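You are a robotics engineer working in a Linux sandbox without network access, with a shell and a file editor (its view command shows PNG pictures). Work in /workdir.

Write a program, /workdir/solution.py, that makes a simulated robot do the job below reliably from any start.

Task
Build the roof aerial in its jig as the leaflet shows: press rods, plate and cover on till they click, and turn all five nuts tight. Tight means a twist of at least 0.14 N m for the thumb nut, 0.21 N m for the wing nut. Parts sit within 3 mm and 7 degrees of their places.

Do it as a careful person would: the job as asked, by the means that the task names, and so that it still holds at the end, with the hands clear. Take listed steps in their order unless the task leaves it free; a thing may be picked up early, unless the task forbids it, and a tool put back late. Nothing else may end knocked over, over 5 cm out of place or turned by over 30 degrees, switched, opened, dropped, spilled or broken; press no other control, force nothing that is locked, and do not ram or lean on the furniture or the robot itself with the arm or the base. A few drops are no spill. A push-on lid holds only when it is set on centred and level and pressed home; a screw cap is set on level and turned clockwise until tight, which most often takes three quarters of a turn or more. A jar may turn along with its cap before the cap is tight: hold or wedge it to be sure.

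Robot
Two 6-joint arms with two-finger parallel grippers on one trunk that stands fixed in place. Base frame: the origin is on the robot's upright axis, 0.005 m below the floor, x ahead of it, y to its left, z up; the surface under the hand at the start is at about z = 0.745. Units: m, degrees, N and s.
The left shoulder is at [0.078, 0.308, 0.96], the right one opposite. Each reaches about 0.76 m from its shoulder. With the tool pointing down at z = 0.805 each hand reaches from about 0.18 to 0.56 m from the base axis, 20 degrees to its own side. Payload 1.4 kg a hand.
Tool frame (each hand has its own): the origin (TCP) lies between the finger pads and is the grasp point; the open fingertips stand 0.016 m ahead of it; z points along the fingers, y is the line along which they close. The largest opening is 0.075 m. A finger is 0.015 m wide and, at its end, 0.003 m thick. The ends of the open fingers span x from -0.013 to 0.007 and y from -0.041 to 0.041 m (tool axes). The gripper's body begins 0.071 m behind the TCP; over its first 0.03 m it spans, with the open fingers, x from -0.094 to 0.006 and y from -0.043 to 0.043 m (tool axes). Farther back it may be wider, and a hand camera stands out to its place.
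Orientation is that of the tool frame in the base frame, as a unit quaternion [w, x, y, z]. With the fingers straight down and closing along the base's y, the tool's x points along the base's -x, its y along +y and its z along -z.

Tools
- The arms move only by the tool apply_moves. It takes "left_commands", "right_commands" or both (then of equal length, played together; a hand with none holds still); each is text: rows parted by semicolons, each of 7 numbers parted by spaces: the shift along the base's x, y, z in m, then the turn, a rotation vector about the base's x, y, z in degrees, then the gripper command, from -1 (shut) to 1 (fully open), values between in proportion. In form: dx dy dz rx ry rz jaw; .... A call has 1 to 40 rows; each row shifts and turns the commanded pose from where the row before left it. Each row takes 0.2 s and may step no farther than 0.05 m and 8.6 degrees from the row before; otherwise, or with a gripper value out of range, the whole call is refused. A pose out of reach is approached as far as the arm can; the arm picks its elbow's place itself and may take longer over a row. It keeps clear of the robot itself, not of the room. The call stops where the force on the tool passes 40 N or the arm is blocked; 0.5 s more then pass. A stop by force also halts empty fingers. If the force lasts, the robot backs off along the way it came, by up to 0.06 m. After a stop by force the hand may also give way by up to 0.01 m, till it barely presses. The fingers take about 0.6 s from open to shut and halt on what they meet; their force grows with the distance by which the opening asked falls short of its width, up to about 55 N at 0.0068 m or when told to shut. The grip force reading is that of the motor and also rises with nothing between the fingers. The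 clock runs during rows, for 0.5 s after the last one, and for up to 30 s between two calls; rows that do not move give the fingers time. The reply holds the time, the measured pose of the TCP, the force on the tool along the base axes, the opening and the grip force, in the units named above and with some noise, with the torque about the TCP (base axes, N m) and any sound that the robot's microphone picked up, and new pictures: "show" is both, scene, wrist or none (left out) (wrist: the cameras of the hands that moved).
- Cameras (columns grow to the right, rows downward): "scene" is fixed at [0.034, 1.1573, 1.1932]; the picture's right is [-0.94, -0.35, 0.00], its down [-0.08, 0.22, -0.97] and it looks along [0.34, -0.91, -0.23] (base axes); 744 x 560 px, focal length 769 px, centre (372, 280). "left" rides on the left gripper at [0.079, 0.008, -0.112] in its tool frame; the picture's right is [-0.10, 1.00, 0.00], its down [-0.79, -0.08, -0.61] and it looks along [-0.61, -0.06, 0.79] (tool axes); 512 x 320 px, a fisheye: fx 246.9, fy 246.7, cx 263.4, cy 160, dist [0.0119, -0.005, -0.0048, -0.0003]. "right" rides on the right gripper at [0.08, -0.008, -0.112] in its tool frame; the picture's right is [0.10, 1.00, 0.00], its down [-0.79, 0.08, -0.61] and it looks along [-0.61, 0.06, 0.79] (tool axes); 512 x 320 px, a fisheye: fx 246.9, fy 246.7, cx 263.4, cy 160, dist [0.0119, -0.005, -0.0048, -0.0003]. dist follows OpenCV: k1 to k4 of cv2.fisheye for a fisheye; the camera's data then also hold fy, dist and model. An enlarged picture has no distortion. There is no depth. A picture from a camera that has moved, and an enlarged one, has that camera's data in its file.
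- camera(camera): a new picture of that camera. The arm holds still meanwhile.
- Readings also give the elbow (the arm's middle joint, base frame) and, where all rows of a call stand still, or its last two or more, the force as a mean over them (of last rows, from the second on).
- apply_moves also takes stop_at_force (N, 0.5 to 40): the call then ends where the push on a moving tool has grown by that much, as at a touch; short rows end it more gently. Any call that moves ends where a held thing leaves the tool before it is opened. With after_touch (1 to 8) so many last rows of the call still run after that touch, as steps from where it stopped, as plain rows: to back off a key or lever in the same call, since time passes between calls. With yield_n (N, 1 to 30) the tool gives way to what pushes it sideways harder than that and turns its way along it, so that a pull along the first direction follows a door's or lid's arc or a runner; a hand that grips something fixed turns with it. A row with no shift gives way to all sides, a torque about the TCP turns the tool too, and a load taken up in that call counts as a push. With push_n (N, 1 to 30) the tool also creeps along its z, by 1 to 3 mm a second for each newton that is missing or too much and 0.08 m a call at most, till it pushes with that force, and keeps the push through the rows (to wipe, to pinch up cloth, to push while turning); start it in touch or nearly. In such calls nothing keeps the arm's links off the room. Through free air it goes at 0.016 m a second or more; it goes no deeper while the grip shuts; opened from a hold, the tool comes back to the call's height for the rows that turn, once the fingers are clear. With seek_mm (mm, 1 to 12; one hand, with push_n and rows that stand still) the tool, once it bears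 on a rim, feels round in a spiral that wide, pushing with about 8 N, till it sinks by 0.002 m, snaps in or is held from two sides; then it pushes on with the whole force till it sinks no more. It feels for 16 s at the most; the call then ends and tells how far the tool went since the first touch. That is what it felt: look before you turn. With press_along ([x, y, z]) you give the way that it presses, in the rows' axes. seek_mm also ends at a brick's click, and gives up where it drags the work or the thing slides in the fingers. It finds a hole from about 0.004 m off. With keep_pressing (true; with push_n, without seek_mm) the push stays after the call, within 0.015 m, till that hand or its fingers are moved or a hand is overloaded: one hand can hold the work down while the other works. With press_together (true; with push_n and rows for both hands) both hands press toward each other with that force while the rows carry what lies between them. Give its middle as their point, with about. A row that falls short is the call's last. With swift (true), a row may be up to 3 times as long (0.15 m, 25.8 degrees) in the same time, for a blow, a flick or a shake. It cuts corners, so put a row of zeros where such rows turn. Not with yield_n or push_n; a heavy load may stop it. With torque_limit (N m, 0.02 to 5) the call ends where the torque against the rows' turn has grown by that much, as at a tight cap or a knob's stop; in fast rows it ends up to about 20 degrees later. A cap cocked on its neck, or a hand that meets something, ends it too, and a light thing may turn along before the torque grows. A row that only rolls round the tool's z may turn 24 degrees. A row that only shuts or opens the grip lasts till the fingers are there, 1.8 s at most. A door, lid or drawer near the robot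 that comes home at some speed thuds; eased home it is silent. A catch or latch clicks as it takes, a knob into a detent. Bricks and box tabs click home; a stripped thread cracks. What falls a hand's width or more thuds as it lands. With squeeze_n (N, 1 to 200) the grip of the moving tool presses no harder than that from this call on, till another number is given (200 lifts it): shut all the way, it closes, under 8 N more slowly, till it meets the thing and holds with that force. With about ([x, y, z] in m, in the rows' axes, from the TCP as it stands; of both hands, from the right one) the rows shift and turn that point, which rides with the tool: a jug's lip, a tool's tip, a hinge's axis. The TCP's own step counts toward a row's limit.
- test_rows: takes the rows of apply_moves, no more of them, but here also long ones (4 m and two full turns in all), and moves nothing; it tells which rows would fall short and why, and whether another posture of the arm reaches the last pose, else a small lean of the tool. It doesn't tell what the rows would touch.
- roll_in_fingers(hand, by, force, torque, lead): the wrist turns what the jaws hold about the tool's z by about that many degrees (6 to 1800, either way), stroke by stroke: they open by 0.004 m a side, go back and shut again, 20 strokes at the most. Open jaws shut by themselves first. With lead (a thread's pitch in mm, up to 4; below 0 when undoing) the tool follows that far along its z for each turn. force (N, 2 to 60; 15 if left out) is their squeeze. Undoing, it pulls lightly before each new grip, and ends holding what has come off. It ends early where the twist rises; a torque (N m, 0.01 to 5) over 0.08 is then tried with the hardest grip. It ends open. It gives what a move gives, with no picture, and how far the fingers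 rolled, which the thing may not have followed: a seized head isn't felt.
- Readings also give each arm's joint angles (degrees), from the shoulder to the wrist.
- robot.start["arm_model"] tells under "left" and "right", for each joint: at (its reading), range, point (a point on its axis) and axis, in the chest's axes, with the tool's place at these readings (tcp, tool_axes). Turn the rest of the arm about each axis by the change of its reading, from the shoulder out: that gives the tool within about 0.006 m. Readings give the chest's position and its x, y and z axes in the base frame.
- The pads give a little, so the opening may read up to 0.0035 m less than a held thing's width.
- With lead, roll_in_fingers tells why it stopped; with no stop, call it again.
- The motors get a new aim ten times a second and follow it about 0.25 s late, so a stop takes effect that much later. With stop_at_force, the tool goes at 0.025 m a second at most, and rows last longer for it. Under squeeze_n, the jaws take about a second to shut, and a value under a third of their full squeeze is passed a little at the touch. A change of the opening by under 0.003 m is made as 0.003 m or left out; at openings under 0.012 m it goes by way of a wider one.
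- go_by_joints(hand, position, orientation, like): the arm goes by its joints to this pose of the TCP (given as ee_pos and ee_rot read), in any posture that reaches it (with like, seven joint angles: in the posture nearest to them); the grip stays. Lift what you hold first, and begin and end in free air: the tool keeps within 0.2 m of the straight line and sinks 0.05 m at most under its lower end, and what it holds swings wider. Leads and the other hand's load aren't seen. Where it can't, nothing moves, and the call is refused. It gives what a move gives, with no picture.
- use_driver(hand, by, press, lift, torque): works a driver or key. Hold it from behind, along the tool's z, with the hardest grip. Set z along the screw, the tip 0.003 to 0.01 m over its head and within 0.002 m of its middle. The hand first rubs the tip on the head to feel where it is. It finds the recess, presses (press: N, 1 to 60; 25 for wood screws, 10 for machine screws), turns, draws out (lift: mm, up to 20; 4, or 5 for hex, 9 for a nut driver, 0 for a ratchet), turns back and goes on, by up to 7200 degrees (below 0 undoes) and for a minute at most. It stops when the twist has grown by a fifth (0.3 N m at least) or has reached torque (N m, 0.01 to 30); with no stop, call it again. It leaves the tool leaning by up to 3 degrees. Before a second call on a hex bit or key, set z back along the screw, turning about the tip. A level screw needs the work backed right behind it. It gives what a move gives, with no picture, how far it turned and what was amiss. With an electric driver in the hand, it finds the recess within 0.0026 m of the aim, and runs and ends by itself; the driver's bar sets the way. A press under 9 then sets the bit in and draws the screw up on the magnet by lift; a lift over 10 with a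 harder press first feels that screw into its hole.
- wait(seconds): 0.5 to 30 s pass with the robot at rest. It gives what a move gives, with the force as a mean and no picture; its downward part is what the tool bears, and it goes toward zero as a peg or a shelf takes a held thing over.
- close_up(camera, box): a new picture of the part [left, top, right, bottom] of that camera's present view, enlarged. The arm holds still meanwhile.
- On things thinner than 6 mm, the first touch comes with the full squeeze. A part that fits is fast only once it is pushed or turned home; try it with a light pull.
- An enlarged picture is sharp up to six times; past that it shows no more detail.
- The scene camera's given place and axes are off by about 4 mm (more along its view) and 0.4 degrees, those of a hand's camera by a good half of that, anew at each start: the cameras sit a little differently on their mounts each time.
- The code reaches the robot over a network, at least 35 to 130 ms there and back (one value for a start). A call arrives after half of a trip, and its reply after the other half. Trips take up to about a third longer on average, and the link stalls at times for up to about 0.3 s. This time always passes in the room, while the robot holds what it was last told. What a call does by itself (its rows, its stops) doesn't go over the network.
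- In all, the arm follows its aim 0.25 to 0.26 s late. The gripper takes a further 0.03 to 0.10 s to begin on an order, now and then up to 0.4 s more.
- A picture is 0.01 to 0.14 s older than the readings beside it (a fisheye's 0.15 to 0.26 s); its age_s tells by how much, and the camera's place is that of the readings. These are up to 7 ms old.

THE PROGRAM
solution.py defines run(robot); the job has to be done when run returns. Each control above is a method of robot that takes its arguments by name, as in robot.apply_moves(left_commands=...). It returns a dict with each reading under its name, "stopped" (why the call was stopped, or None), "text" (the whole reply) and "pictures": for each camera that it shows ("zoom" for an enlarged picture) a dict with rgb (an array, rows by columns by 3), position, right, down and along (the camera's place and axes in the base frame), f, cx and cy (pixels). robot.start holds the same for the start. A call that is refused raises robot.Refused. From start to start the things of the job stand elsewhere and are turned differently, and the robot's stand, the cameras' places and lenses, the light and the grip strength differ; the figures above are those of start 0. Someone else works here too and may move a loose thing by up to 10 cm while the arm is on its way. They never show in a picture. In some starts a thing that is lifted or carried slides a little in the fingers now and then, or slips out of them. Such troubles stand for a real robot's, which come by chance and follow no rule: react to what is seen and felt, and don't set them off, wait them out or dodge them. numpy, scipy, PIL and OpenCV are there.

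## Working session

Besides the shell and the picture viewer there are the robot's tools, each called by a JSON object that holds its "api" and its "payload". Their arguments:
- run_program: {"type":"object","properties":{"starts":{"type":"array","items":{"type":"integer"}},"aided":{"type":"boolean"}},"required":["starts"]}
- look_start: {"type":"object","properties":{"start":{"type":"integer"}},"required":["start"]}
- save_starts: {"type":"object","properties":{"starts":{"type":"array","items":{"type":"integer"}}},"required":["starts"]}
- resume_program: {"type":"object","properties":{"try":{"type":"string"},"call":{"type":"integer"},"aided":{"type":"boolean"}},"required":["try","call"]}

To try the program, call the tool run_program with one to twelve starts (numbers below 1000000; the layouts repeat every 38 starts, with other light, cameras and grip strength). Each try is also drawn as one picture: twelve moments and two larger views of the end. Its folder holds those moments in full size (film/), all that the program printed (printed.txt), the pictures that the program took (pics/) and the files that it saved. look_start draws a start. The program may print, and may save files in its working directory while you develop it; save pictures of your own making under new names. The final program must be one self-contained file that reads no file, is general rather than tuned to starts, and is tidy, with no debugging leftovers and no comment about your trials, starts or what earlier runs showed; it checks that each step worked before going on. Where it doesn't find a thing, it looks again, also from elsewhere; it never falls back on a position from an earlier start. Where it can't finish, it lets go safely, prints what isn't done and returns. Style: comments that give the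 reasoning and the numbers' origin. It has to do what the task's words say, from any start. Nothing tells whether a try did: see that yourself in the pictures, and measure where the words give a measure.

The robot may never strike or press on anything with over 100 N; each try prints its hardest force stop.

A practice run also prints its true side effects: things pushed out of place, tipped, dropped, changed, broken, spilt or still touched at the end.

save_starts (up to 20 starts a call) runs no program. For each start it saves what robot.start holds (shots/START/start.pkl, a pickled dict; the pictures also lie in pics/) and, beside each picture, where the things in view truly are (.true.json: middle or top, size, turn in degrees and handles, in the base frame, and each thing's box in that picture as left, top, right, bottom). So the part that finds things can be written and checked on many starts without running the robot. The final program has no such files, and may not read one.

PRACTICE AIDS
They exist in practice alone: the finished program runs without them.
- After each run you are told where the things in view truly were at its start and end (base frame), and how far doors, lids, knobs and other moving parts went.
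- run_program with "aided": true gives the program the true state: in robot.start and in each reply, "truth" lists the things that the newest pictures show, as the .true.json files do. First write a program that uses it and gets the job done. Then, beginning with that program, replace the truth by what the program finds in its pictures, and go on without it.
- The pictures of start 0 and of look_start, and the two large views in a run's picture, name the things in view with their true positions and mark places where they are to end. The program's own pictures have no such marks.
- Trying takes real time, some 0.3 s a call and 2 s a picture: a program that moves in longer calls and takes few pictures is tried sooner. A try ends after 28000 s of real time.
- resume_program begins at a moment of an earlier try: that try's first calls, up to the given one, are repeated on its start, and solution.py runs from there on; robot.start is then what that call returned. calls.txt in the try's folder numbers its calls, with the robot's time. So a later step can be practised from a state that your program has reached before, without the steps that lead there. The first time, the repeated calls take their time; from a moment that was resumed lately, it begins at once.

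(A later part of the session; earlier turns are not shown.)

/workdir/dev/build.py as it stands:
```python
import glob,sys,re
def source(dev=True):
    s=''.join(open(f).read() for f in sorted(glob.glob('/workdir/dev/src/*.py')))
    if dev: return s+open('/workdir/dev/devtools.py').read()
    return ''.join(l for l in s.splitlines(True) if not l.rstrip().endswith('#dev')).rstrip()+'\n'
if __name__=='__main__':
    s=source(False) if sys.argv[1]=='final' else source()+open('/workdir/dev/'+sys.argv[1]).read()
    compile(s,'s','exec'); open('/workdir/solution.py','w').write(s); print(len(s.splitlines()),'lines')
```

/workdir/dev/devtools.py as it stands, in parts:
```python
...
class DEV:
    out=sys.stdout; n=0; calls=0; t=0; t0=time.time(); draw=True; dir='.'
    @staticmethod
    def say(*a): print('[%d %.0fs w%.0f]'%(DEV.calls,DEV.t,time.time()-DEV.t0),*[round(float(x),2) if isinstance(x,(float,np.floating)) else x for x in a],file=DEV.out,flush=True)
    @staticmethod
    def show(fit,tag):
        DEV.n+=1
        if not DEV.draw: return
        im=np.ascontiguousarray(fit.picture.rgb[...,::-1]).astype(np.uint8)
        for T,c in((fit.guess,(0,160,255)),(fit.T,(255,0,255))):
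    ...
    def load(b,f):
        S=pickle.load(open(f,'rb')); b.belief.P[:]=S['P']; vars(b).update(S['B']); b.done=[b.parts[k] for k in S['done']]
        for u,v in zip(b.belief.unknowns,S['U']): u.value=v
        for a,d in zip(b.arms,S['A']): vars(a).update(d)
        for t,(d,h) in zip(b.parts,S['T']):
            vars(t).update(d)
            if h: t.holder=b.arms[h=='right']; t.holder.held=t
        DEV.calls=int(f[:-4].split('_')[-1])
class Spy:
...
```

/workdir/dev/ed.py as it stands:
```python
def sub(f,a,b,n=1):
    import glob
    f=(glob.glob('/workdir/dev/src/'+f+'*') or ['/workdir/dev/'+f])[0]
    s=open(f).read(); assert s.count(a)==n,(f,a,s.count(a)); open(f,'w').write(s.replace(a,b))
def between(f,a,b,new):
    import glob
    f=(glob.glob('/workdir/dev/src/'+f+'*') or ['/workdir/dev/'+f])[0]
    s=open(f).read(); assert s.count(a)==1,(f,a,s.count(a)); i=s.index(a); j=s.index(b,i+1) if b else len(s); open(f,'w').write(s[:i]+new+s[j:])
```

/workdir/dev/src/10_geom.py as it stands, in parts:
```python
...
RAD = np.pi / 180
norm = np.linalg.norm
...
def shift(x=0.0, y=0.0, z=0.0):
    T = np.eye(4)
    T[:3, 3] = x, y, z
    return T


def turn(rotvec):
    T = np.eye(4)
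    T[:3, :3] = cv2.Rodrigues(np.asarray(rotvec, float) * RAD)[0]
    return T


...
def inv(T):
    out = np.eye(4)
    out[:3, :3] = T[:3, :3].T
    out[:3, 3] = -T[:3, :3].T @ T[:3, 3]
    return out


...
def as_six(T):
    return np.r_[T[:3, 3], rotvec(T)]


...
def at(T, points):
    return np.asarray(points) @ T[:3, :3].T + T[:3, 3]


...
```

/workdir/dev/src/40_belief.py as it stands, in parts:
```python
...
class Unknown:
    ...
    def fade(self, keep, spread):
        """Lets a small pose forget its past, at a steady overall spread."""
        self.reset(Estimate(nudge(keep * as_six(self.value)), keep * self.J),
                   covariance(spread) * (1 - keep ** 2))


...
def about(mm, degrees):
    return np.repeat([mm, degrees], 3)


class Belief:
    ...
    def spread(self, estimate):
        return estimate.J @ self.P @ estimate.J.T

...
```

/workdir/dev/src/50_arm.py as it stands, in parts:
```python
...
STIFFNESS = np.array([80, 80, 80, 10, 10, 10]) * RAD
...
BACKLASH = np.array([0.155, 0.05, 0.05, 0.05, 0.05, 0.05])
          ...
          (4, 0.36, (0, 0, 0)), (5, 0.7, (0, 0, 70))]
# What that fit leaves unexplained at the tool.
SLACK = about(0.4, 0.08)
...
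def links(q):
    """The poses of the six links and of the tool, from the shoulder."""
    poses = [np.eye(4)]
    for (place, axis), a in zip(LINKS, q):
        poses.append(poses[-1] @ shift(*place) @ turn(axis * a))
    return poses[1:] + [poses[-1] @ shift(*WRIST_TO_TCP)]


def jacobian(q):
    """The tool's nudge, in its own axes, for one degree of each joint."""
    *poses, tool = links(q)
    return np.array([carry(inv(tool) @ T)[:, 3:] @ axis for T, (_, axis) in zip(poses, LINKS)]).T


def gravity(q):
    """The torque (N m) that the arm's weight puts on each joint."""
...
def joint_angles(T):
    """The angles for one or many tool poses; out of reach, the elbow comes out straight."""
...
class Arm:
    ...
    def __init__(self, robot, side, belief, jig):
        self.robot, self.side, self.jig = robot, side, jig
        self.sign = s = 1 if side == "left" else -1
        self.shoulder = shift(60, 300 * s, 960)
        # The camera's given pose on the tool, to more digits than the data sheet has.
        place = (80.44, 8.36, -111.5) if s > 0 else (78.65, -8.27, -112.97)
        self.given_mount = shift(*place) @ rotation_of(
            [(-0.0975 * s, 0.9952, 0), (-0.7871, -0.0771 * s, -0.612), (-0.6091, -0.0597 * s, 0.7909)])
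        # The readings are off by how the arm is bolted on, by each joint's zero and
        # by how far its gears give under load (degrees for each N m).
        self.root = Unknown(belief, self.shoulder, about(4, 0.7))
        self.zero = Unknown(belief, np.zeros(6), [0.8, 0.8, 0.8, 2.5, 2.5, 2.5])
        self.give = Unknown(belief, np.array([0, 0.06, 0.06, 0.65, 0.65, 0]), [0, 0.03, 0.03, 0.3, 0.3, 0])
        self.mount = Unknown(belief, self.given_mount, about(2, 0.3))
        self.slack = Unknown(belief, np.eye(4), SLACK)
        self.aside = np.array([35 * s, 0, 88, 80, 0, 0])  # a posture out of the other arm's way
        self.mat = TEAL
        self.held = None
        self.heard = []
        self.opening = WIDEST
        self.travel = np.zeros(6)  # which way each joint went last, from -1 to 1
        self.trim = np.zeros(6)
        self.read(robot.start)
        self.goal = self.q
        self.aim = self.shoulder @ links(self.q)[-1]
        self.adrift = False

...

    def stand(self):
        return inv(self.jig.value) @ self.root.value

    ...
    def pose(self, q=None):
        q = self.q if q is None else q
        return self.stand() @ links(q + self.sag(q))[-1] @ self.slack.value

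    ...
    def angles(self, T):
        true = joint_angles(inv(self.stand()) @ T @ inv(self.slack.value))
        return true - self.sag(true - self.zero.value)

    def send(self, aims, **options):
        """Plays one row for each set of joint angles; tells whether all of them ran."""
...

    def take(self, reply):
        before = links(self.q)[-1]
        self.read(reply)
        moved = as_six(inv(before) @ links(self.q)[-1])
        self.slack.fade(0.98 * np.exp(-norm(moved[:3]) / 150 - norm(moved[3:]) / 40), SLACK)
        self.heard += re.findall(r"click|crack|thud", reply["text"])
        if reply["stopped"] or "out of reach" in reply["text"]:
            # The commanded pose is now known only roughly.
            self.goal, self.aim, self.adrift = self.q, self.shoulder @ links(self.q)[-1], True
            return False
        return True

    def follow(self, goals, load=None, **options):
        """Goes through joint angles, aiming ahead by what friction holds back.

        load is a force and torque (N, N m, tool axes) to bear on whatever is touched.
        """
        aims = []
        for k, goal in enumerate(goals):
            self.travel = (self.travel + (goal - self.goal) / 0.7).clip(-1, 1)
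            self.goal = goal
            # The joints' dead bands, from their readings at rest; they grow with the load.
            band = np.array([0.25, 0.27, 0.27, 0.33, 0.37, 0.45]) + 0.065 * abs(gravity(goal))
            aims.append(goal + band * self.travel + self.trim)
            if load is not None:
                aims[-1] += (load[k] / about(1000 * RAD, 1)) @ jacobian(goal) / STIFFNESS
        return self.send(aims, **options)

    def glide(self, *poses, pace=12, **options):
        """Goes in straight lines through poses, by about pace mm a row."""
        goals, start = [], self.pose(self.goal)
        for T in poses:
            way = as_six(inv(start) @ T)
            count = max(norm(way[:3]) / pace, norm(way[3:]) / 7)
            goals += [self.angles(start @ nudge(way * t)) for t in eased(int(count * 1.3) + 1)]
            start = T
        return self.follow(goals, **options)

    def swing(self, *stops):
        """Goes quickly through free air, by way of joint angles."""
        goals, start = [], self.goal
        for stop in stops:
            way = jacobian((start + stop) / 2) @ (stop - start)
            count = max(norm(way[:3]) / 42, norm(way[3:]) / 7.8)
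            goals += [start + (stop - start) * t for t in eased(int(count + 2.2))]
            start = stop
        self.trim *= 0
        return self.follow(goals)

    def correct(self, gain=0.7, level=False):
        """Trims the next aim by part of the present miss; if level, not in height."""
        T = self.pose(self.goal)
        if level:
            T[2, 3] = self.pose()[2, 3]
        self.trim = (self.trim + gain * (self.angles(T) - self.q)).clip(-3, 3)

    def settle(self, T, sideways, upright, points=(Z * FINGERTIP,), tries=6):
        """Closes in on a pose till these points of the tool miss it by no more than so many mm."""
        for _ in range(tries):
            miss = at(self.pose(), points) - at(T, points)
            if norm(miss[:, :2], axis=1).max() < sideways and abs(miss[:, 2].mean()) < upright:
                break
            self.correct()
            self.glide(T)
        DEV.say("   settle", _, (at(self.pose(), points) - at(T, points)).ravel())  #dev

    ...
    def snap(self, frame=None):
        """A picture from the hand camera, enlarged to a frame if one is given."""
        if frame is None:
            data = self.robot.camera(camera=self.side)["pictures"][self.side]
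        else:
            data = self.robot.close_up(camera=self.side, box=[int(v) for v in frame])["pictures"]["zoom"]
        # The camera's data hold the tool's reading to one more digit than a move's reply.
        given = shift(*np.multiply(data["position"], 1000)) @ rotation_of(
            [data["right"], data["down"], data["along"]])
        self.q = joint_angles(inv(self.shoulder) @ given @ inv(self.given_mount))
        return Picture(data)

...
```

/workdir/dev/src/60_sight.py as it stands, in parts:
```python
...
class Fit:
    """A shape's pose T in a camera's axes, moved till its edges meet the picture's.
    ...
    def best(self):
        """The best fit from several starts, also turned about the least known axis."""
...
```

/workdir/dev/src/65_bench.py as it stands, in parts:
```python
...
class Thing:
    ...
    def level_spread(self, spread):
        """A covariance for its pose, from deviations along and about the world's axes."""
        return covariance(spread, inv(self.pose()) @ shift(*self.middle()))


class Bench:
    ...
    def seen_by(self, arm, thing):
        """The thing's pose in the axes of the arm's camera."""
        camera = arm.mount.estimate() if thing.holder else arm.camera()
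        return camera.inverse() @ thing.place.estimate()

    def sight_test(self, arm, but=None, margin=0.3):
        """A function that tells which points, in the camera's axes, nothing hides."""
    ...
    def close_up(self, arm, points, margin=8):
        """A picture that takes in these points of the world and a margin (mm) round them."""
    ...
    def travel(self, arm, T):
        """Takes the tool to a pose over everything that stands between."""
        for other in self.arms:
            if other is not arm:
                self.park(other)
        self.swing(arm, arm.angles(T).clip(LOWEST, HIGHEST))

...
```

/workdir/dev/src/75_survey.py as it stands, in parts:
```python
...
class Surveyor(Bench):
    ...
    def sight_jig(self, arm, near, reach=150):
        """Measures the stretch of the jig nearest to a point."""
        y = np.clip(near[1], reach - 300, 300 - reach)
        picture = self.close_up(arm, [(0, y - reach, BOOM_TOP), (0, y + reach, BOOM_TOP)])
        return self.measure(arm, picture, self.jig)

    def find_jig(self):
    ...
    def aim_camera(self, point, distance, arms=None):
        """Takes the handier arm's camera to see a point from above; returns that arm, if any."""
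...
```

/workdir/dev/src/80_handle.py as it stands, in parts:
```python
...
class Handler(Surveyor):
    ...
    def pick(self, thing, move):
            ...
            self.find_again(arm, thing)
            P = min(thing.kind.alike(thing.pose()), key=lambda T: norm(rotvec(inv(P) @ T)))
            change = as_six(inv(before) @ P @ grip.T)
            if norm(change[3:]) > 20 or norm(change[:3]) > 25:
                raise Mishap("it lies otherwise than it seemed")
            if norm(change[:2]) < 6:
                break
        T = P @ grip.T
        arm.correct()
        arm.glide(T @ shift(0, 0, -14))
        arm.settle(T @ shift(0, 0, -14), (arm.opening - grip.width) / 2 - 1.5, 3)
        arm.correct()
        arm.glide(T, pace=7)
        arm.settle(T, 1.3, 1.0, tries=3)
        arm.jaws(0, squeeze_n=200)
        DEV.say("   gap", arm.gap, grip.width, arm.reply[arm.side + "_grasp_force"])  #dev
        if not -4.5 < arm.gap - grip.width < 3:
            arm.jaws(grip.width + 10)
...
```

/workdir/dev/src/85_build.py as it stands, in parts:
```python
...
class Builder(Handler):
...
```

```bash
cd /workdir/runs; grep -v swing 015_start2/out.txt | tail -19 | grep -v fit | cut -c1-150;  grep -v swing 015_start45/out.txt | sed -n '/plan/,$p' | grep -vE "fit.*sur [0-3]\.|lift|F(4|8|12) " | cut -c1-150 | head -90
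```

```text
[165 204s w337]     h0 [ 1.3  0.8  2.1 -0.1 -0.4  0.2] F [0.8, -0.7, -0.5] []
[166 204s w338]     seen [ 0.7  0.1  1.9  0.  -0.3  0.2] F [0.8, -0.7, -0.5] []
[167 205s w342]     F4 [-0.4  0.3  0.   0.2 -0.   0. ] F [-0.4, 0.8, 4.4] []
[168 206s w346]     F8 [-1.   0.2 -1.2  0.3  0.2  0. ] F [0.1, 0.5, 8.6] []
[169 207s w350]     F12 [-2.   0.5 -2.   0.6  0.6 -0. ] F [-1.6, 0.4, 12.0] []
[170 208s w354]     F16 [-3.5  1.1 -3.2  0.7  0.9 -0.2] F [0.6, 1.1, 16.2] []
[171 209s w359]   !! apply_moves ['heard: snap']
[171 209s w359]     F20 [-4.2  1.7 -4.6  0.8  0.9 -0.2] F [-0.4, 1.5, 19.3] []
[172 210s w363]   !! apply_moves ['heard: pop']
[172 210s w363]     F24 [-6.2  3.  -7.1  1.1  1.4 -0.2] F [0.8, 1.8, 25.2] []
[173 211s w366]     F28 [ -7.9   4.7 -13.    1.7   2.   -0.2] F [-2.1, 3.2, 25.6] []
[174 212s w373]   !! apply_moves ['heard: snap']
[174 212s w373]     relax [ 0.2 -0.6  0.1  0.2 -0.2  0.1] F [-1.9, 3.3, 0.0] []
[175 213s w374]    lift (array([0., 0., 3.]), array([ 0.,  0., 41.])) -0.96
[177 215s w377]     end [ 0.9 -0.4 -0.7 -0.1  0.3 -0. ] F [1.3, 0.1, -1.9] []
[73 96s w155] plan short rod 1.17 left final [-84.4 416.5   0. ] -> [  0.  279.6  34. ] up 0 0 w 16.0 tip [-0.   0.  14.5] lean 0 0
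[77 113s w162]    settle 0 [-0.8  0.8 -0.1]
[78 114s w163]    settle 0 [-0.3  0.2  0.2]
[79 115s w164]    gap 15.1 16.0 54.5
[91 126s w177]    settle 5 [-0.2 -0.3 -1.1]
[91 126s w177]     above [-0.2 -0.3 13.9 -0.1  0.  -0. ] F [-1.5, 0.9, 1.0] []
[92 126s w178]     h9 [ 1.8 -1.1 11.9 -0.2 -0.4  0.1] F [-0.2, 0.8, 1.0] []
[93 127s w180]     h4 [-0.2 -0.8  6.7 -0.1 -0.1 -0. ] F [1.3, 0.5, 0.6] []
[94 128s w183]     h0 [-0.5  0.1  1.5  0.1  0.2  0.1] F [-2.5, 0.4, 3.7] []
[95 128s w184]     seen [-0.6 -0.2  1.5  0.   0.3  0.1] F [-2.5, 0.4, 3.7] []
[99 132s w199]     F16 [-0.1  0.4 -1.4  0.2  0.2  0.1] F [-0.2, 0.6, 15.4] []
[100 133s w203]   !! apply_moves ['heard: snap']
[100 133s w203]     F20 [-0.1  0.2 -2.8  0.2  0.2  0.1] F [0.3, 0.0, 19.0] []
[101 134s w206]     F24 [-0.2 -0.2 -3.7  0.2  0.2  0.1] F [0.5, 0.7, 24.5] []
[102 135s w209]     F28 [-0.1 -0.1 -4.4  0.2  0.3 -0.1] F [-0.4, 1.3, 26.6] []
[103 137s w214]     relax [-0.3 -0.5  0.8  0.   0.3  0.1] F [0.0, -0.3, 3.5] []
[106 140s w218]     end [-0.6 -0.3  1.3 -0.   0.1 -0. ] F [2.5, 0.2, -1.3] []
[106 140s w218] plan short rod 1.17 left final [ 85.  340.5   0. ] -> [  0.  241.6  34. ] up 0 0 w 16.0 tip [-0.   0.  14.5] lean 0 0
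[109 143s w221]    settle 0 [-1.8 -0.  -0.1]
[113 147s w223]    settle 2 [-0.5  0.3 -1.8]
[114 148s w224]    gap 15.1 16.0 55.2
[126 159s w239]    settle 5 [-1.3  0.  -2. ]
[126 159s w239]     above [-1.3  0.  13.   0.2  0.3  0.1] F [0.7, 0.4, 1.0] []
[127 160s w240]     h9 [ 1.6 -0.9 11.6 -0.2 -0.3  0.1] F [1.1, 0.0, 0.4] []
[128 161s w241]     h4 [ 0.7 -0.3  8.2 -0.2 -0.3  0.1] F [0.4, -0.4, 0.0] []
[129 162s w243]     h0 [ 0.6 -0.5  6.4 -0.1 -0.5  0.1] F [-0.7, 0.7, 1.0] []
[130 162s w244]     seen [ 0.2 -0.9  6.3 -0.1 -0.4  0.1] F [-0.7, 0.7, 1.0] []
[134 166s w260]     F16 [-0.3  0.8 -1.2  0.4 -0.2 -0.3] F [1.5, -0.7, 14.9] []
[135 167s w264]     F20 [-0.4  0.3 -1.7  0.4 -0.1 -0.3] F [0.8, 0.3, 19.0] []
[136 168s w268]   !! apply_moves ['heard: snap']
[136 168s w268]     F24 [-0.1  0.3 -3.3  0.4 -0.3 -0.3] F [2.2, -0.8, 22.6] []
[137 169s w271]     F28 [ 0.   0.7 -4.5  0.5 -0.2 -0.3] F [0.1, 1.3, 25.6] []
[138 170s w276]     relax [-0.1  0.4  1.3  0.  -0.2 -0.2] F [0.6, 0.0, -1.6] []
[141 173s w280]     end [-0.7  0.   1.  -0.2  0.2 -0.2] F [-1.0, 0.2, -1.6] []
[141 173s w280] plan medium rod 1.17 left final [ 85.  378.4   0. ] -> [  0.  203.6  34. ] up 0 0 w 16.0 tip [-0.   0.  14.5] lean 0 0
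[144 178s w284]    settle 0 [-1.   0.1  0.2]
[145 179s w284]    settle 0 [-0.1  0.2 -0.5]
[146 180s w286]    gap 15.1 16.0 55.0
[157 191s w300]    settle 5 [ 0.3  0.1 -0.9]
[157 191s w300]     above [ 0.3  0.1 14.1  0.3  0.1 -0. ] F [-4.1, 1.5, -1.0] []
[158 192s w301]     h9 [ 2.4 -1.8 13.6 -0.4 -0.4 -0. ] F [0.1, 0.6, -0.3] []
[159 193s w303]     h4 [ 2.6 -2.  12.1 -0.4 -0.5  0.1] F [2.8, -0.2, 6.2] []
[160 194s w306]     h0 [ 2.4 -1.  11.9 -0.4 -0.5  0.1] F [-0.9, 0.7, 4.6] []
[161 194s w307]     seen [ 2.  -1.4 11.8 -0.3 -0.4  0. ] F [-0.9, 0.7, 4.6] []
[165 198s w322]     F16 [ 2.4 -1.3  8.9 -0.1 -0.5  0. ] F [0.1, 0.7, 18.6] []
[166 199s w326]     F20 [ 2.3 -1.   8.2 -0.1 -0.5  0. ] F [2.8, -0.8, 23.3] []
[167 200s w329]     F24 [ 1.9 -0.8  6.9 -0.  -0.4  0. ] F [0.6, -0.1, 25.5] []
[168 201s w333]     F28 [ 0.1 -0.7  5.2  0.1 -0.1 -0.1] F [1.5, 2.0, 30.0] []
[169 202s w338]     relax [ 2.5 -1.8 11.9 -0.5 -0.6 -0.1] F [0.1, 0.3, 4.7] []
[172 206s w345]   fit 76 l medium rod  sc 0.38 len 268 d [-1.1  0.5 -0.6] [ 0.7 -0.6  0.5] sur None
[172 206s w345]     end [ 2.6 -1.8 11.9 -0.5 -0.6 -0.1] F [0.3, 0.9, -1.7] []
[172 206s w345] plan long rod 1.54 left final [-84.2 377.5  -0. ] -> [ 0.  89.6 34. ] up 1 0 w 16.0 tip [-0.  -1.  14.6] lean 10 10
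[175 210s w349]    settle 0 [-1.1  0.1 -0. ]
[176 212s w350]    settle 0 [-0.5  0.1 -0.5]
[177 213s w353]    gap 15.1 16.0 55.4
[189 226s w374]    settle 5 [-0.6  0.4 -0.1]
[189 226s w374]     above [-0.6  0.4 14.9  0.2  0.2 -0.1] F [-1.8, 1.1, 0.3] []
[190 226s w374]     h9 [-0.  -0.1 15.4  0.1  0.1 -0.1] F [-0.6, 0.7, -0.1] []
[191 227s w376]     h4 [ 1.5 -2.5 13.9 -0.4 -0.4  0.2] F [-0.6, 0.5, 5.5] []
[192 228s w378]     h0 [ 1.9 -2.4 13.8 -0.3 -0.5  0.2] F [2.4, -2.5, 5.7] []
[193 228s w380]     seen [ 1.7 -1.9 13.1 -0.3 -0.4  0.2] F [2.4, -2.5, 5.7] []
[197 232s w396]     F16 [ 0.2 -1.8  9.4 -0.4 -0.3  0. ] F [0.5, -0.2, 19.4] []
[198 233s w400]     F20 [-0.2 -1.1  8.1 -0.3 -0.2  0.1] F [0.9, -0.4, 21.5] []
[199 234s w404]     F24 [-1.7 -0.9  6.4 -0.   0.1  0.1] F [-1.3, 0.0, 23.9] []
[200 236s w408]     F28 [-2.5  0.5  2.2  0.4  0.5  0.1] F [0.9, 0.3, 27.8] []
[201 237s w413]     relax [ 1.4 -2.1 13.1 -0.7 -0.8  0.2] F [-0.7, 1.4, 4.3] []
[204 240s w420]   fit 86 l long rod  sc 0.39 len 262 d [8.5 0.8 1.3] [-0.4 -0.1  1.7] sur None
[204 240s w420]     end [ 1.3 -1.9 12.8 -0.6 -0.7  0.2] F [2.2, -1.4, -0.9] []
[204 240s w421] plan plate 2.95 left via [-119.   253.5    0. ] -> [-70.   0.   0.] up 0 0 w 50.0 tip [-0.  -0.7 13.1] lean 10 10
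```

```bash
cd /workdir/dev; python3 - <<'E'
from ed import *
between('50','        self.travel = np.zeros(6)','    def stand(self)','''        self.play = np.zeros(6)  # how far each link trails its motor
        self.trim = np.zeros((2, 6))  # what has been learnt of each joint's droop and friction
        self.motors = None
        self.read(robot.start)
        self.goal = self.q
        self.aim = self.shoulder @ links(self.q)[-1]
        self.adrift = False

    def read(self, reply):
        w, x, y, z = reply[self.side + "_ee_rot"]
        T = shift(*np.multiply(reply[self.side + "_ee_pos"], 1000))
        T[:3, :3] = Rotation.from_quat([x, y, z, w]).as_matrix()
        self.motors = joint_angles(inv(self.shoulder) @ T)
        self.gap = reply[self.side + "_finger_gap"] * 1000
        self.reply = reply

    @property
    def q(self):
        return self.motors - self.play

    def sag(self, q):
        return self.zero.value + self.give.value * gravity(q)

''')
between('50','    def take(self','    def glide(','''    def take(self, reply):
        before = links(self.q)[-1]
        self.read(reply)
        moved = as_six(inv(before) @ links(self.q)[-1])
        self.slack.fade(0.98 * np.exp(-norm(moved[:3]) / 150 - norm(moved[3:]) / 40), SLACK)
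        self.heard += re.findall(r"\\w+", "".join(re.findall(r"heard:(.*)", reply["text"])))
        if reply["stopped"] or "out of reach" in reply["text"]:
            # The commanded pose is now known only roughly.
            self.goal, self.aim, self.adrift = self.q, self.shoulder @ links(self.q)[-1], True
            return False
        return True

    def follow(self, goals, load=None, touching=False, **options):
        """Goes through joint angles, aiming ahead by what friction holds back.

        load is a force and torque (N, N m, tool axes) for each goal, to bear on whatever is touched.
        """
        aims, q, motors, play = [], self.q, self.motors, self.play
        for k, goal in enumerate(goals):
            # A joint that is near enough gets an aim in the middle of its dead band, and so rests.
            way = np.sign(goal - q) * (abs(goal - q) > NEAR_ENOUGH)
            if k:
                motors, play = q + play, play
            q = np.where(way, goal, q)
            # The dead bands, from the readings at rest; they grow with the load.
            band = np.array([0.25, 0.27, 0.27, 0.33, 0.37, 0.45]) + 0.065 * abs(gravity(goal)) + self.trim[1]
            lead = np.where(way, BACKLASH * way, play)
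            aims.append(q + lead + band * way + self.trim[0])
            if k < len(goals) - 1:
                play = lead
            if load is not None:
                aims[-1] += (load[k] / about(1000 * RAD, 1)) @ jacobian(goal) * (1 / STIFFNESS + self.give.value)
        first = self.motors  #dev
        done = self.send(aims, **options)
        self.play = (play + self.motors - motors).clip(-BACKLASH, BACKLASH)
        DEV.log.append((self.side, len(goals), first, aims[-1], self.motors, q + lead, way, band, self.trim.copy(), touching or load is not None))  #dev
        if done and not touching and load is None:
            miss = (q + lead - self.motors).clip(-1, 1) * abs(way)
            self.trim += [0.45 * miss, 0.15 * miss * way]
        return done

''')
sub('50','        self.trim *= 0\n','')
between('50','    def correct(','    def settle(','')
sub('50','            self.correct()\n','')
sub('50','''goals, start = [], self.pose(self.goal)''','goals, start = [], self.pose()')
sub('50','''goals, start = [], self.goal''','goals, start = [], self.q')
sub('50','''        first = self.motors  #dev
''','''        self.goal = goals[-1]
        first = self.motors  #dev
''')
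sub('50','        self.q = joint_angles(inv(self.shoulder) @ given','        self.motors = joint_angles(inv(self.shoulder) @ given')
sub('50','''# What that fit leaves''','''# A joint's miss that isn't worth a move, as each move comes with noise of its own.
NEAR_ENOUGH = np.array([0.04, 0.04, 0.04, 0.1, 0.12, 0.2])
# What that fit leaves''')
s=open('src/80_handle.py').read().replace('        arm.correct()\n',''); open('src/80_handle.py','w').write(s)
sub('devtools.py',"out=sys.stdout;","out=sys.stdout; log=[];")
E
cat > r3.py <<'E'
def test(b):
    b.find_jig(); rng=np.random.default_rng(0)
    for a,y,lean in((b.arms[0],260,0),(b.arms[0],90,15),(b.arms[1],-30,20),(b.arms[1],-220,0)):
        b.aim_camera(np.array([0,y,0.]),300,[a]); b.sight_jig(a,Y*y)
        T0=shift(0,y,105)@turn(Y*(180-lean))@shift(0,0,-16); b.travel(a,shift(0,0,20)@T0); b.sight_jig(a,Y*y,60)
        for k in range(12):
            T=shift(*rng.normal(0,[1.5,1.5,3]))@T0; E=[]
            for j in range(3):
                a.glide(T); E.append(at(a.pose(),Z*16)-at(T,Z*16))
            DEV.say('E',*E); b.sight_jig(a,Y*y,60)
def run(robot):
    DEV.out=open('out.txt','w'); DEV.draw=False
    import traceback
    try: test(Builder(Spy(robot)))
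    except Exception: DEV.say(traceback.format_exc())
    pickle.dump(DEV.log,open('log.pkl','wb'))
E
python3 build.py r3.py
```

```text
1935 lines
```

{"api": "run_program", "payload": {"starts": [45,3], "aided": true}}

```text
start 45: the program ran to its end; ended at 178 s after 223 calls; force stops 0; side effects: none; picture: runs/016_start45/film.png
truly, at the start (base frame, m): dipole loop middle [0.518, -0.409, 0.761], turned -83.0 degrees; balun board middle [0.582, 0.185, 0.762], turned 7.0 degrees; reflector grid middle [0.527, -0.488, 0.803], turned 97.0 degrees; nylon washer middle [0.416, -0.233, 0.757], turned -83.0 degrees; mast saddle middle [0.582, -0.274, 0.752], turned -83.0 degrees; mast strap middle [0.644, -0.266, 0.764], turned -83.0 degrees; short director rod middle [0.342, 0.333, 0.758], turned -83.0 degrees; short director rod middle [0.52, 0.278, 0.758], turned -83.0 degrees; medium director rod middle [0.526, 0.391, 0.753], turned -85.0 degrees; medium director rod middle [0.516, 0.316, 0.758], turned -83.0 degrees; medium director rod middle [0.327, 0.395, 0.753], turned 104.0 degrees; long director rod middle [0.347, 0.295, 0.758], turned -83.0 degrees; long director rod middle [0.645, 0.293, 0.753], turned 158.0 degrees; terminal plate middle [0.328, 0.167, 0.762], turned 116.0 degrees; thumb nut middle [0.554, -0.011, 0.753], turned -20.0 degrees; terminal cover middle [0.356, 0.019, 0.76], turned 155.0 degrees
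truly, at the end (base frame, m): dipole loop middle [0.518, -0.409, 0.761], turned -83.0 degrees; balun board middle [0.582, 0.185, 0.762], turned 7.0 degrees; reflector grid middle [0.527, -0.488, 0.803], turned 97.0 degrees; nylon washer middle [0.416, -0.233, 0.757], turned -83.0 degrees; mast saddle middle [0.582, -0.274, 0.752], turned -83.0 degrees; mast strap middle [0.644, -0.266, 0.764], turned -83.0 degrees; short director rod middle [0.342, 0.333, 0.758], turned -83.0 degrees; short director rod middle [0.52, 0.278, 0.758], turned -83.0 degrees; medium director rod middle [0.526, 0.391, 0.753], turned -85.0 degrees; medium director rod middle [0.516, 0.316, 0.758], turned -83.0 degrees; medium director rod middle [0.327, 0.395, 0.753], turned 104.0 degrees; long director rod middle [0.347, 0.295, 0.758], turned -83.0 degrees; long director rod middle [0.645, 0.293, 0.753], turned 158.0 degrees; terminal plate middle [0.328, 0.167, 0.762], turned 116.0 degrees; thumb nut middle [0.554, -0.011, 0.753], turned -20.0 degrees; thumb nut middle [0.505, -0.006, 0.753], turned 55.0 degrees

start 3: the program ran to its end; ended at 182 s after 223 calls; force stops 0; side effects: none; picture: runs/016_start3/film.png
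truly, at the start (base frame, m): dipole loop middle [0.385, -0.278, 0.777], turned -90.0 degrees; balun board middle [0.522, 0.304, 0.778], turned 0.0 degrees; reflector grid middle [0.384, -0.357, 0.819], turned 90.0 degrees; nylon washer middle [0.306, -0.09, 0.773], turned -90.0 degrees; mast saddle middle [0.465, -0.151, 0.768], turned -90.0 degrees; mast strap middle [0.527, -0.151, 0.78], turned -90.0 degrees; short director rod middle [0.303, 0.481, 0.774], turned -90.0 degrees; short director rod middle [0.473, 0.404, 0.774], turned -90.0 degrees; medium director rod middle [0.303, 0.405, 0.774], turned -90.0 degrees; medium director rod middle [0.473, 0.442, 0.774], turned -90.0 degrees; medium director rod middle [0.303, 0.519, 0.774], turned -90.0 degrees; long director rod middle [0.303, 0.443, 0.774], turned -90.0 degrees; long director rod middle [0.486, 0.536, 0.769], turned -98.0 degrees; terminal plate middle [0.263, 0.264, 0.778], turned 166.0 degrees; thumb nut middle [0.347, 0.137, 0.769], turned 29.0 degrees; thumb nut middle [0.49, 0.063, 0.769], turned -115.0 degrees
truly, at the end (base frame, m): dipole loop middle [0.385, -0.278, 0.777], turned -90.0 degrees; balun board middle [0.522, 0.304, 0.778], turned 0.0 degrees; reflector grid middle [0.384, -0.357, 0.819], turned 90.0 degrees; nylon washer middle [0.306, -0.09, 0.773], turned -90.0 degrees; mast saddle middle [0.465, -0.151, 0.768], turned -90.0 degrees; mast strap middle [0.527, -0.151, 0.78], turned -90.0 degrees; short director rod middle [0.303, 0.481, 0.774], turned -90.0 degrees; short director rod middle [0.473, 0.404, 0.774], turned -90.0 degrees; medium director rod middle [0.303, 0.405, 0.774], turned -90.0 degrees; medium director rod middle [0.473, 0.442, 0.774], turned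 -90.0 degrees; medium director rod middle [0.303, 0.519, 0.774], turned -90.0 degrees; long director rod middle [0.303, 0.443, 0.774], turned -90.0 degrees; long director rod middle [0.486, 0.536, 0.769], turned -98.0 degrees; terminal plate middle [0.263, 0.264, 0.778], turned 166.0 degrees; thumb nut middle [0.347, 0.137, 0.769], turned 29.0 degrees; thumb nut middle [0.49, 0.063, 0.769], turned -115.0 degrees
```

```bash
cd /workdir/runs; grep -E " E |fit|Error" 016_start45/out.txt | sed -n '5,34p' | cut -c1-120; cat > ../dev/jl.py <<'E'
import pickle,sys,numpy as np
np.set_printoptions(precision=2,suppress=True,linewidth=200)
for d in sys.argv[1:]:
  L=pickle.load(open(d+'/log.pkl','rb'))
  for side in('left','right'):
    R=[l for l in L if l[0]==side and l[1]<=3 and not l[9]]
    first,aim,q,want,way,band=[np.array([r[k] for r in R]) for k in range(2,8)]
    print(d,side,len(R),'trim',R[-1][8].ravel())
    mv=way!=0
    f=lambda A,m:np.array([np.sqrt(np.mean(A[m[:,j],j]**2)) for j in range(6)])
    print(' n moved',mv.sum(0),'rms miss',f(want-q,mv),'mean along',np.array([np.mean(((want-q)*way)[mv[:,j],j]) for j in range(6)]),'rest drift',f(q-first,~mv))
E
python3 ../dev/jl.py 016*
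```

```text
[21 32s w35] E [-1.  -0.1 -0.5] [-1.   0.6 -1. ] [-0.  -0.2  0.5]
[22 32s w35]   fit 11 l jig  sc 0.81 len 427 d [ 0.4 -0.1  0.2] [-0.1  0.7  0. ] sur 1.09
[25 35s w37] E [ 0.9 -0.3  0.8] [-0.8  0.7 -1.2] [ 0.1  0.3 -0.7]
[26 35s w38]   fit 12 l jig  sc 0.81 len 427 d [0.2 0.3 0.6] [0.  0.6 0.1] sur 1.46
[29 38s w39] E [-0.1  0.   1.6] [-0.1  0.3  0.5] [ 0.2  0.2 -0.8]
[30 38s w40]   fit 13 l jig  sc 0.81 len 426 d [ 0.4 -0.1 -1.1] [-0.1  0.4  0. ] sur 1.62
[33 40s w42] E [1.7 0.6 0.3] [ 0.3 -0.5  1.7] [-0.6  0.3 -0.3]
[34 40s w43]   fit 14 l jig  sc 0.81 len 427 d [-0.4 -0.1 -1.7] [-0.1  0.6  0. ] sur 2.63
[37 43s w44] E [-1.   0.4 -1.8] [ 1.6 -0.5  0.6] [ 1.  -0.2  0.1]
[38 43s w45]   fit 15 l jig  sc 0.81 len 425 d [ 0.3 -0.4  0.6] [-0.   0.5  0. ] sur 1.89
[41 46s w47] E [-0.3  0.8  0.8] [-0.3  0.8  0.3] [-0.4  1.  -0.1]
[42 46s w48]   fit 16 l jig  sc 0.81 len 426 d [-0.5  0.2 -0.2] [-0.   0.5  0. ] sur 0.96
[45 49s w49] E [-0.6  0.1 -1.5] [-0.2  0.8 -0.9] [-0.1 -0.2  1.5]
[46 49s w50]   fit 17 l jig  sc 0.8 len 427 d [1.5 1.  1.1] [0.  0.4 0. ] sur 4.49
[49 51s w52] E [-1.5  0.5  0.6] [0.5 0.4 0.5] [ 0.5  0.4 -1.1]
[50 51s w53]   fit 18 l jig  sc 0.81 len 426 d [-0.8 -0.5 -0.3] [-0.   0.5  0. ] sur 2.2
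[53 54s w54] E [-0.  -0.   0.7] [ 1.8 -0.7  1.1] [ 0.6 -0.3  0.1]
[54 54s w55]   fit 19 l jig  sc 0.82 len 427 d [ 0.3 -0.6  0.7] [ 0.   0.4 -0. ] sur 1.69
[57 57s w57] E [-0.7  0.4 -0.4] [ 0.8 -0.2 -0. ] [0.2 0.2 0.2]
[58 57s w58]   fit 20 l jig  sc 0.81 len 427 d [-0.5 -0.2  0.4] [ 0.   0.4 -0. ] sur 1.22
[61 60s w60] E [-1.6  0.7 -1.2] [-0.   0.  -0.1] [ 0.1 -0.   0.1]
[62 60s w60]   fit 21 l jig  sc 0.81 len 426 d [-0.5  0.1 -0.1] [0.  0.5 0. ] sur 1.19
[65 62s w62] E [ 1.5 -0.9  0.6] [0.9 0.4 0.6] [-0.4 -0.   0.3]
[66 62s w63]   fit 22 l jig  sc 0.81 len 427 d [ 0.1 -0.5  0.3] [-0.   0.5  0. ] sur 1.12
[68 65s w65]   fit 23 l jig  sc 0.82 len 571 d [0.3 0.1 0.7] [-0.1 -0.1  0. ] sur 0.71
[70 66s w67]   fit 24 l jig  sc 0.83 len 241 d [-0.3  0.9 -0.4] [ 0.1 -0.1 -0.1] sur 2.16
[73 69s w68] E [-1.2  1.7 -1. ] [-0.5  0.9 -1.4] [-0.4  0.9 -1.4]
[74 69s w69]   fit 25 l jig  sc 0.82 len 252 d [ 0.2 -0.2  0. ] [-0.  -0.2  0. ] sur 0.79
[77 72s w71] E [ 1.3 -2.1  2. ] [-0.2 -0.6 -1.9] [-0.5 -0.3 -1.9]
[78 72s w72]   fit 26 l jig  sc 0.82 len 252 d [ 0.4 -0.3  0.2] [-0.1 -0.2  0. ] sur 1.68
016_start3 left 74 trim [ 0.09 -0.09 -0.17  0.27  0.12 -0.12  0.08  0.03 -0.04 -0.07 -0.09 -0.03]
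 n moved [50 63 68 57 19 23] rms miss [0.14 0.26 0.34 0.27 0.17 0.18] mean along [ 0.01  0.04  0.01 -0.01 -0.05  0.03] rest drift [0.12 0.09 0.15 0.15 0.08 0.08]
016_start3 right 73 trim [-0.07 -0.05 -0.41  0.26 -0.06  0.02  0.02  0.06 -0.07 -0.05 -0.02 -0.08]
 n moved [54 59 68 51 17 19] rms miss [0.12 0.24 0.31 0.26 0.17 0.17] mean along [-0.    0.01 -0.   -0.02 -0.05 -0.04] rest drift [0.08 0.09 0.29 0.16 0.06 0.07]
016_start45 left 74 trim [-0.03  0.17 -0.71  0.45  0.08  0.06  0.11  0.04 -0.27 -0.12 -0.08 -0.14]
 n moved [44 63 69 59  8 14] rms miss [0.09 0.21 0.38 0.27 0.12 0.08] mean along [ 0.01  0.   -0.02  0.   -0.09 -0.03] rest drift [0.1  0.1  0.1  0.25 0.09 0.06]
016_start45 right 74 trim [ 0.11 -0.13 -0.27  0.2   0.02 -0.03  0.02  0.04  0.01  0.07 -0.13 -0.15]
 n moved [51 67 70 58 15 19] rms miss [0.1  0.31 0.38 0.26 0.14 0.13] mean along [-0.    0.01  0.    0.01 -0.05  0.  ] rest drift [0.08 0.11 0.18 0.19 0.08 0.09]
```

```bash
cd /workdir/dev; sed -i 's/self.trim += \[0.45 \* miss, 0.15 \* miss \* way\]/self.trim += [0.25 * miss, 0.04 * miss * way]/' src/50_arm.py
cat > r3.py <<'E'
def test(b):
    b.find_jig(); rng=np.random.default_rng(0); np.set_printoptions(precision=2)
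    for a,y,lean in((b.arms[0],260,0),(b.arms[0],90,15),(b.arms[1],-30,20)):
        b.aim_camera(np.array([0,y,0.]),300,[a]); b.sight_jig(a,Y*y)
        T=shift(0,y,105)@turn(Y*(180-lean))@shift(0,0,-16); b.travel(a,shift(0,0,20)@T); b.sight_jig(a,Y*y,60)
        A=lambda h:a.angles(shift(0,0,h)@T); err=lambda h=0:at(a.pose(),Z*16)-at(T,Z*16)-Z*h
        for name,hs in(('7',[7,7,0]),('12',[12,12,0]),('12/4',[12,12,4,0]),('0',[0])):
            E=[]
            for j in range(10):
                a.follow([A(h) for h in hs]); E.append(err())
            DEV.say('E',name,'first',E[0],'mean',np.mean(E[2:],0),'std',np.std(E[2:],0))
        for j in range(3):
            a.follow([A(h) for h in (7,7,0)]); e=err(); b.sight_jig(a,Y*y,60); DEV.say('D',err()-e); b.sight_jig(a,Y*y,60)
def run(robot):
    DEV.out=open('out.txt','w'); DEV.draw=False
    import traceback
    try: test(Builder(Spy(robot)))
    except Exception: DEV.say(traceback.format_exc())
    pickle.dump(DEV.log,open('log.pkl','wb'))
E
python3 build.py r3.py
```

```text
1938 lines
```

{"api": "run_program", "payload": {"starts": [45], "aided": true}}

```text
start 45: the program ran to its end; ended at 199 s after 174 calls; force stops 0; side effects: none; picture: runs/017_start45/film.png
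truly, at the start (base frame, m): dipole loop middle [0.518, -0.409, 0.761], turned -83.0 degrees; balun board middle [0.582, 0.185, 0.762], turned 7.0 degrees; reflector grid middle [0.527, -0.488, 0.803], turned 97.0 degrees; nylon washer middle [0.416, -0.233, 0.757], turned -83.0 degrees; mast saddle middle [0.582, -0.274, 0.752], turned -83.0 degrees; mast strap middle [0.644, -0.266, 0.764], turned -83.0 degrees; short director rod middle [0.342, 0.333, 0.758], turned -83.0 degrees; short director rod middle [0.52, 0.278, 0.758], turned -83.0 degrees; medium director rod middle [0.526, 0.391, 0.753], turned -85.0 degrees; medium director rod middle [0.516, 0.316, 0.758], turned -83.0 degrees; medium director rod middle [0.327, 0.395, 0.753], turned 104.0 degrees; long director rod middle [0.347, 0.295, 0.758], turned -83.0 degrees; long director rod middle [0.645, 0.293, 0.753], turned 158.0 degrees; terminal plate middle [0.328, 0.167, 0.762], turned 116.0 degrees; thumb nut middle [0.554, -0.011, 0.753], turned -20.0 degrees; terminal cover middle [0.356, 0.019, 0.76], turned 155.0 degrees
truly, at the end (base frame, m): dipole loop middle [0.518, -0.409, 0.761], turned -83.0 degrees; balun board middle [0.582, 0.185, 0.762], turned 7.0 degrees; reflector grid middle [0.527, -0.488, 0.803], turned 97.0 degrees; nylon washer middle [0.416, -0.233, 0.757], turned -83.0 degrees; mast saddle middle [0.582, -0.274, 0.752], turned -83.0 degrees; mast strap middle [0.644, -0.266, 0.764], turned -83.0 degrees; short director rod middle [0.342, 0.333, 0.758], turned -83.0 degrees; short director rod middle [0.52, 0.278, 0.758], turned -83.0 degrees; medium director rod middle [0.526, 0.391, 0.753], turned -85.0 degrees; medium director rod middle [0.516, 0.316, 0.758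], turned -83.0 degrees; medium director rod middle [0.327, 0.395, 0.753], turned 104.0 degrees; long director rod middle [0.347, 0.295, 0.758], turned -83.0 degrees; long director rod middle [0.645, 0.293, 0.753], turned 158.0 degrees; terminal plate middle [0.328, 0.167, 0.762], turned 116.0 degrees; thumb nut middle [0.554, -0.011, 0.753], turned -20.0 degrees; thumb nut middle [0.505, -0.006, 0.753], turned 55.0 degrees
```

```bash
cd /workdir/runs; grep -E " [ED] |fit|Error" 017_start45/out.txt | sed -n '5,$p' | cut -c1-130
```

```text
[28 42s w40] E 7 first [-2.28  0.67 -1.66] mean [0.05 0.04 0.07] std [0.51 0.15 1.41]
[38 54s w48] E 12 first [ 1.44 -0.13  2.04] mean [-0.06  0.33 -0.25] std [0.85 0.39 1.69]
[48 69s w58] E 12/4 first [-0.09  0.23  1.09] mean [0.03 0.27 0.04] std [0.58 0.23 0.57]
[58 77s w63] E 0 first [-0.05  0.37  0.02] mean [0.21 0.26 0.08] std [0.11 0.04 0.37]
[60 78s w65]   fit 11 l jig  sc 0.82 len 426 d [-1.13 -0.67 -0.81] [-0.    0.47 -0.02] sur 2.08
[60 78s w65] D [-0.18  0.06 -0.13]
[61 78s w66]   fit 12 l jig  sc 0.81 len 427 d [1.26 0.26 0.33] [-0.04  0.6  -0.  ] sur 2.96
[63 80s w68]   fit 13 l jig  sc 0.82 len 426 d [ 0.26 -0.48  0.4 ] [ 0.01  0.53 -0.01] sur 1.3
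[63 80s w68] D [-0.26  0.3  -0.4 ]
[64 80s w68]   fit 14 l jig  sc 0.81 len 426 d [-0.2  -1.21  0.29] [ 0.02  0.42 -0.02] sur 2.7
[66 82s w70]   fit 15 l jig  sc 0.82 len 426 d [ 0.36 -0.06  0.05] [-0.01  0.5   0.01] sur 0.99
[66 82s w70] D [-0.07 -0.07  0.05]
[67 82s w71]   fit 16 l jig  sc 0.82 len 426 d [ 0.24 -0.03  0.04] [-0.01  0.49  0.  ] sur 0.7
[69 84s w73]   fit 17 l jig  sc 0.82 len 562 d [-1.28  0.13 -0.43] [-0.05  0.    0.01] sur 0.63
[71 85s w75]   fit 18 l jig  sc 0.83 len 239 d [-0.27  0.44 -0.48] [-0.01 -0.08  0.02] sur 1.34
[81 98s w83] E 7 first [-0.5   0.71 -0.8 ] mean [-0.17 -0.24  0.14] std [0.6  0.52 1.58]
[91 110s w91] E 12 first [-0.43  0.53  0.67] mean [-0.33 -0.08  0.44] std [0.49 0.57 1.12]
[101 125s w100] E 12/4 first [-1.81  1.55 -3.28] mean [-0.37 -0.36 -0.09] std [0.51 0.49 1.58]
[111 133s w106] E 0 first [ 0.16 -0.03 -0.24] mean [ 0.08 -0.49  0.09] std [0.73 0.73 1.44]
[113 134s w107]   fit 19 l jig  sc 0.81 len 254 d [-0.49  0.11 -1.22] [-0.   -0.08 -0.03] sur 2.21
[113 134s w107] D [ 0.24  0.04 -0.36]
[114 134s w108]   fit 20 l jig  sc 0.81 len 252 d [ 0.69 -0.23  0.31] [-0.02 -0.16 -0.01] sur 2.62
[116 136s w110]   fit 21 l jig  sc 0.81 len 252 d [-0.63  0.77 -0.61] [-0.04 -0.09  0.02] sur 3.5
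[116 136s w110] D [-0.43  0.66 -1.13]
[117 136s w110]   fit 22 l jig  sc 0.81 len 250 d [ 0.97 -0.46  0.78] [-0.03 -0.15  0.02] sur 5.12
[119 138s w112]   fit 23 l jig  sc 0.81 len 249 d [-1.87  0.05 -1.38] [-0.01 -0.01 -0.01] sur 7.27
[119 138s w112] D [ 1.03 -0.48  0.94]
[120 138s w113]   fit 24 l jig  sc 0.81 len 257 d [ 0.91 -0.88  1.08] [-0.   -0.18 -0.02] sur 5.05
[123 145s w118]   fit 25 r jig  sc 0.79 len 494 d [ 0.46  0.46 -1.27] [-0.28  0.16 -0.27] sur 1.46
[125 146s w120]   fit 26 r jig  sc 0.81 len 214 d [0.52 1.32 0.38] [-0.02  0.12 -0.04] sur 2.14
[135 159s w128] E 7 first [-0.96 -0.25 -1.81] mean [ 0.21  0.12 -0.21] std [0.49 0.33 1.21]
[145 171s w136] E 12 first [-1.1   0.05 -1.34] mean [-0.26 -0.12  0.15] std [0.78 0.35 1.7 ]
[155 186s w145] E 12/4 first [-1.66 -0.46 -2.07] mean [0.09 0.05 0.6 ] std [0.38 0.28 1.17]
[165 194s w150] E 0 first [ 0.    0.06 -0.25] mean [-0.12  0.38 -0.  ] std [0.48 0.31 0.24]
[167 196s w151]   fit 27 r jig  sc 0.8 len 215 d [-0.09  0.32  0.17] [-0.04  0.1   0.03] sur 0.75
[167 196s w151] D [-0.05 -0.45 -0.2 ]
[168 196s w152]   fit 28 r jig  sc 0.8 len 215 d [0.08 0.11 0.27] [-0.03  0.09  0.02] sur 1.07
[170 197s w154]   fit 29 r jig  sc 0.8 len 215 d [0.23 0.47 0.29] [-0.05  0.06  0.02] sur 2.07
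[170 197s w154] D [ 0.09 -0.27 -0.4 ]
[171 197s w155]   fit 30 r jig  sc 0.8 len 215 d [-0.67 -0.21 -0.42] [-0.03  0.09  0.02] sur 3.83
[173 199s w156]   fit 31 r jig  sc 0.79 len 218 d [-0.41  1.4  -0.13] [-0.03  0.14  0.02] sur 5.33
[173 199s w156] D [0.1  0.28 0.23]
[174 199s w157]   fit 32 r jig  sc 0.8 len 215 d [ 0.47 -0.84  0.36] [ 0.01  0.14 -0.02] sur 3.8
```

```bash
cd /workdir/dev; cat > r3.py <<'E'
def test(b):
    b.find_jig(); np.set_printoptions(precision=2)
    a,y,lean=b.arms[0],90,15
    b.aim_camera(np.array([0,y,0.]),300,[a]); b.sight_jig(a,Y*y)
    T=shift(0,y,105)@turn(Y*(180-lean))@shift(0,0,-16); b.travel(a,shift(0,0,20)@T); b.sight_jig(a,Y*y,60)
    A=lambda h:a.angles(shift(0,0,h)@T); err=lambda h=0:at(a.pose(),Z*16)-at(T,Z*16)-Z*h
    for hs,o in(((7,7,0),{}),((7,7,0),{}),((7,7,0),dict(stop_at_force=30)),((12,12,9,6,4,2,1,0),{})):
        a.follow([A(h) for h in hs],**o); DEV.say('reply',hs,o,a.reply['time_s'],err(),a.reply['chest position'],a.reply['chest axes'][2])
        for k in range(11):
            if k in(8,9,10): r=b.robot.wait(seconds=.5); DEV.say('  wait',r['time_s'],r['chest position'],r['chest axes'][2])
            p=b.close_up(a,[(0,y-60,46),(0,y+60,46)]); g=b.seen_by(a,b.jig)
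            f=Fit(p,b.jig.shape,g.T,b.belief.spread(g)+b.jig.level_spread(about(1.5,.01)),b.sight_test(a,b.jig)).best()
            d=-(at(inv(g.T)@f.T,[0,y,46])-[0,y,46]); DEV.say('   read',err(),'true',err()+d)
def run(robot):
    DEV.out=open('out.txt','w'); DEV.draw=False
    import traceback
    try: test(Builder(Spy(robot)))
    except Exception: DEV.say(traceback.format_exc())
E
python3 build.py r3.py
```

```text
1937 lines
```

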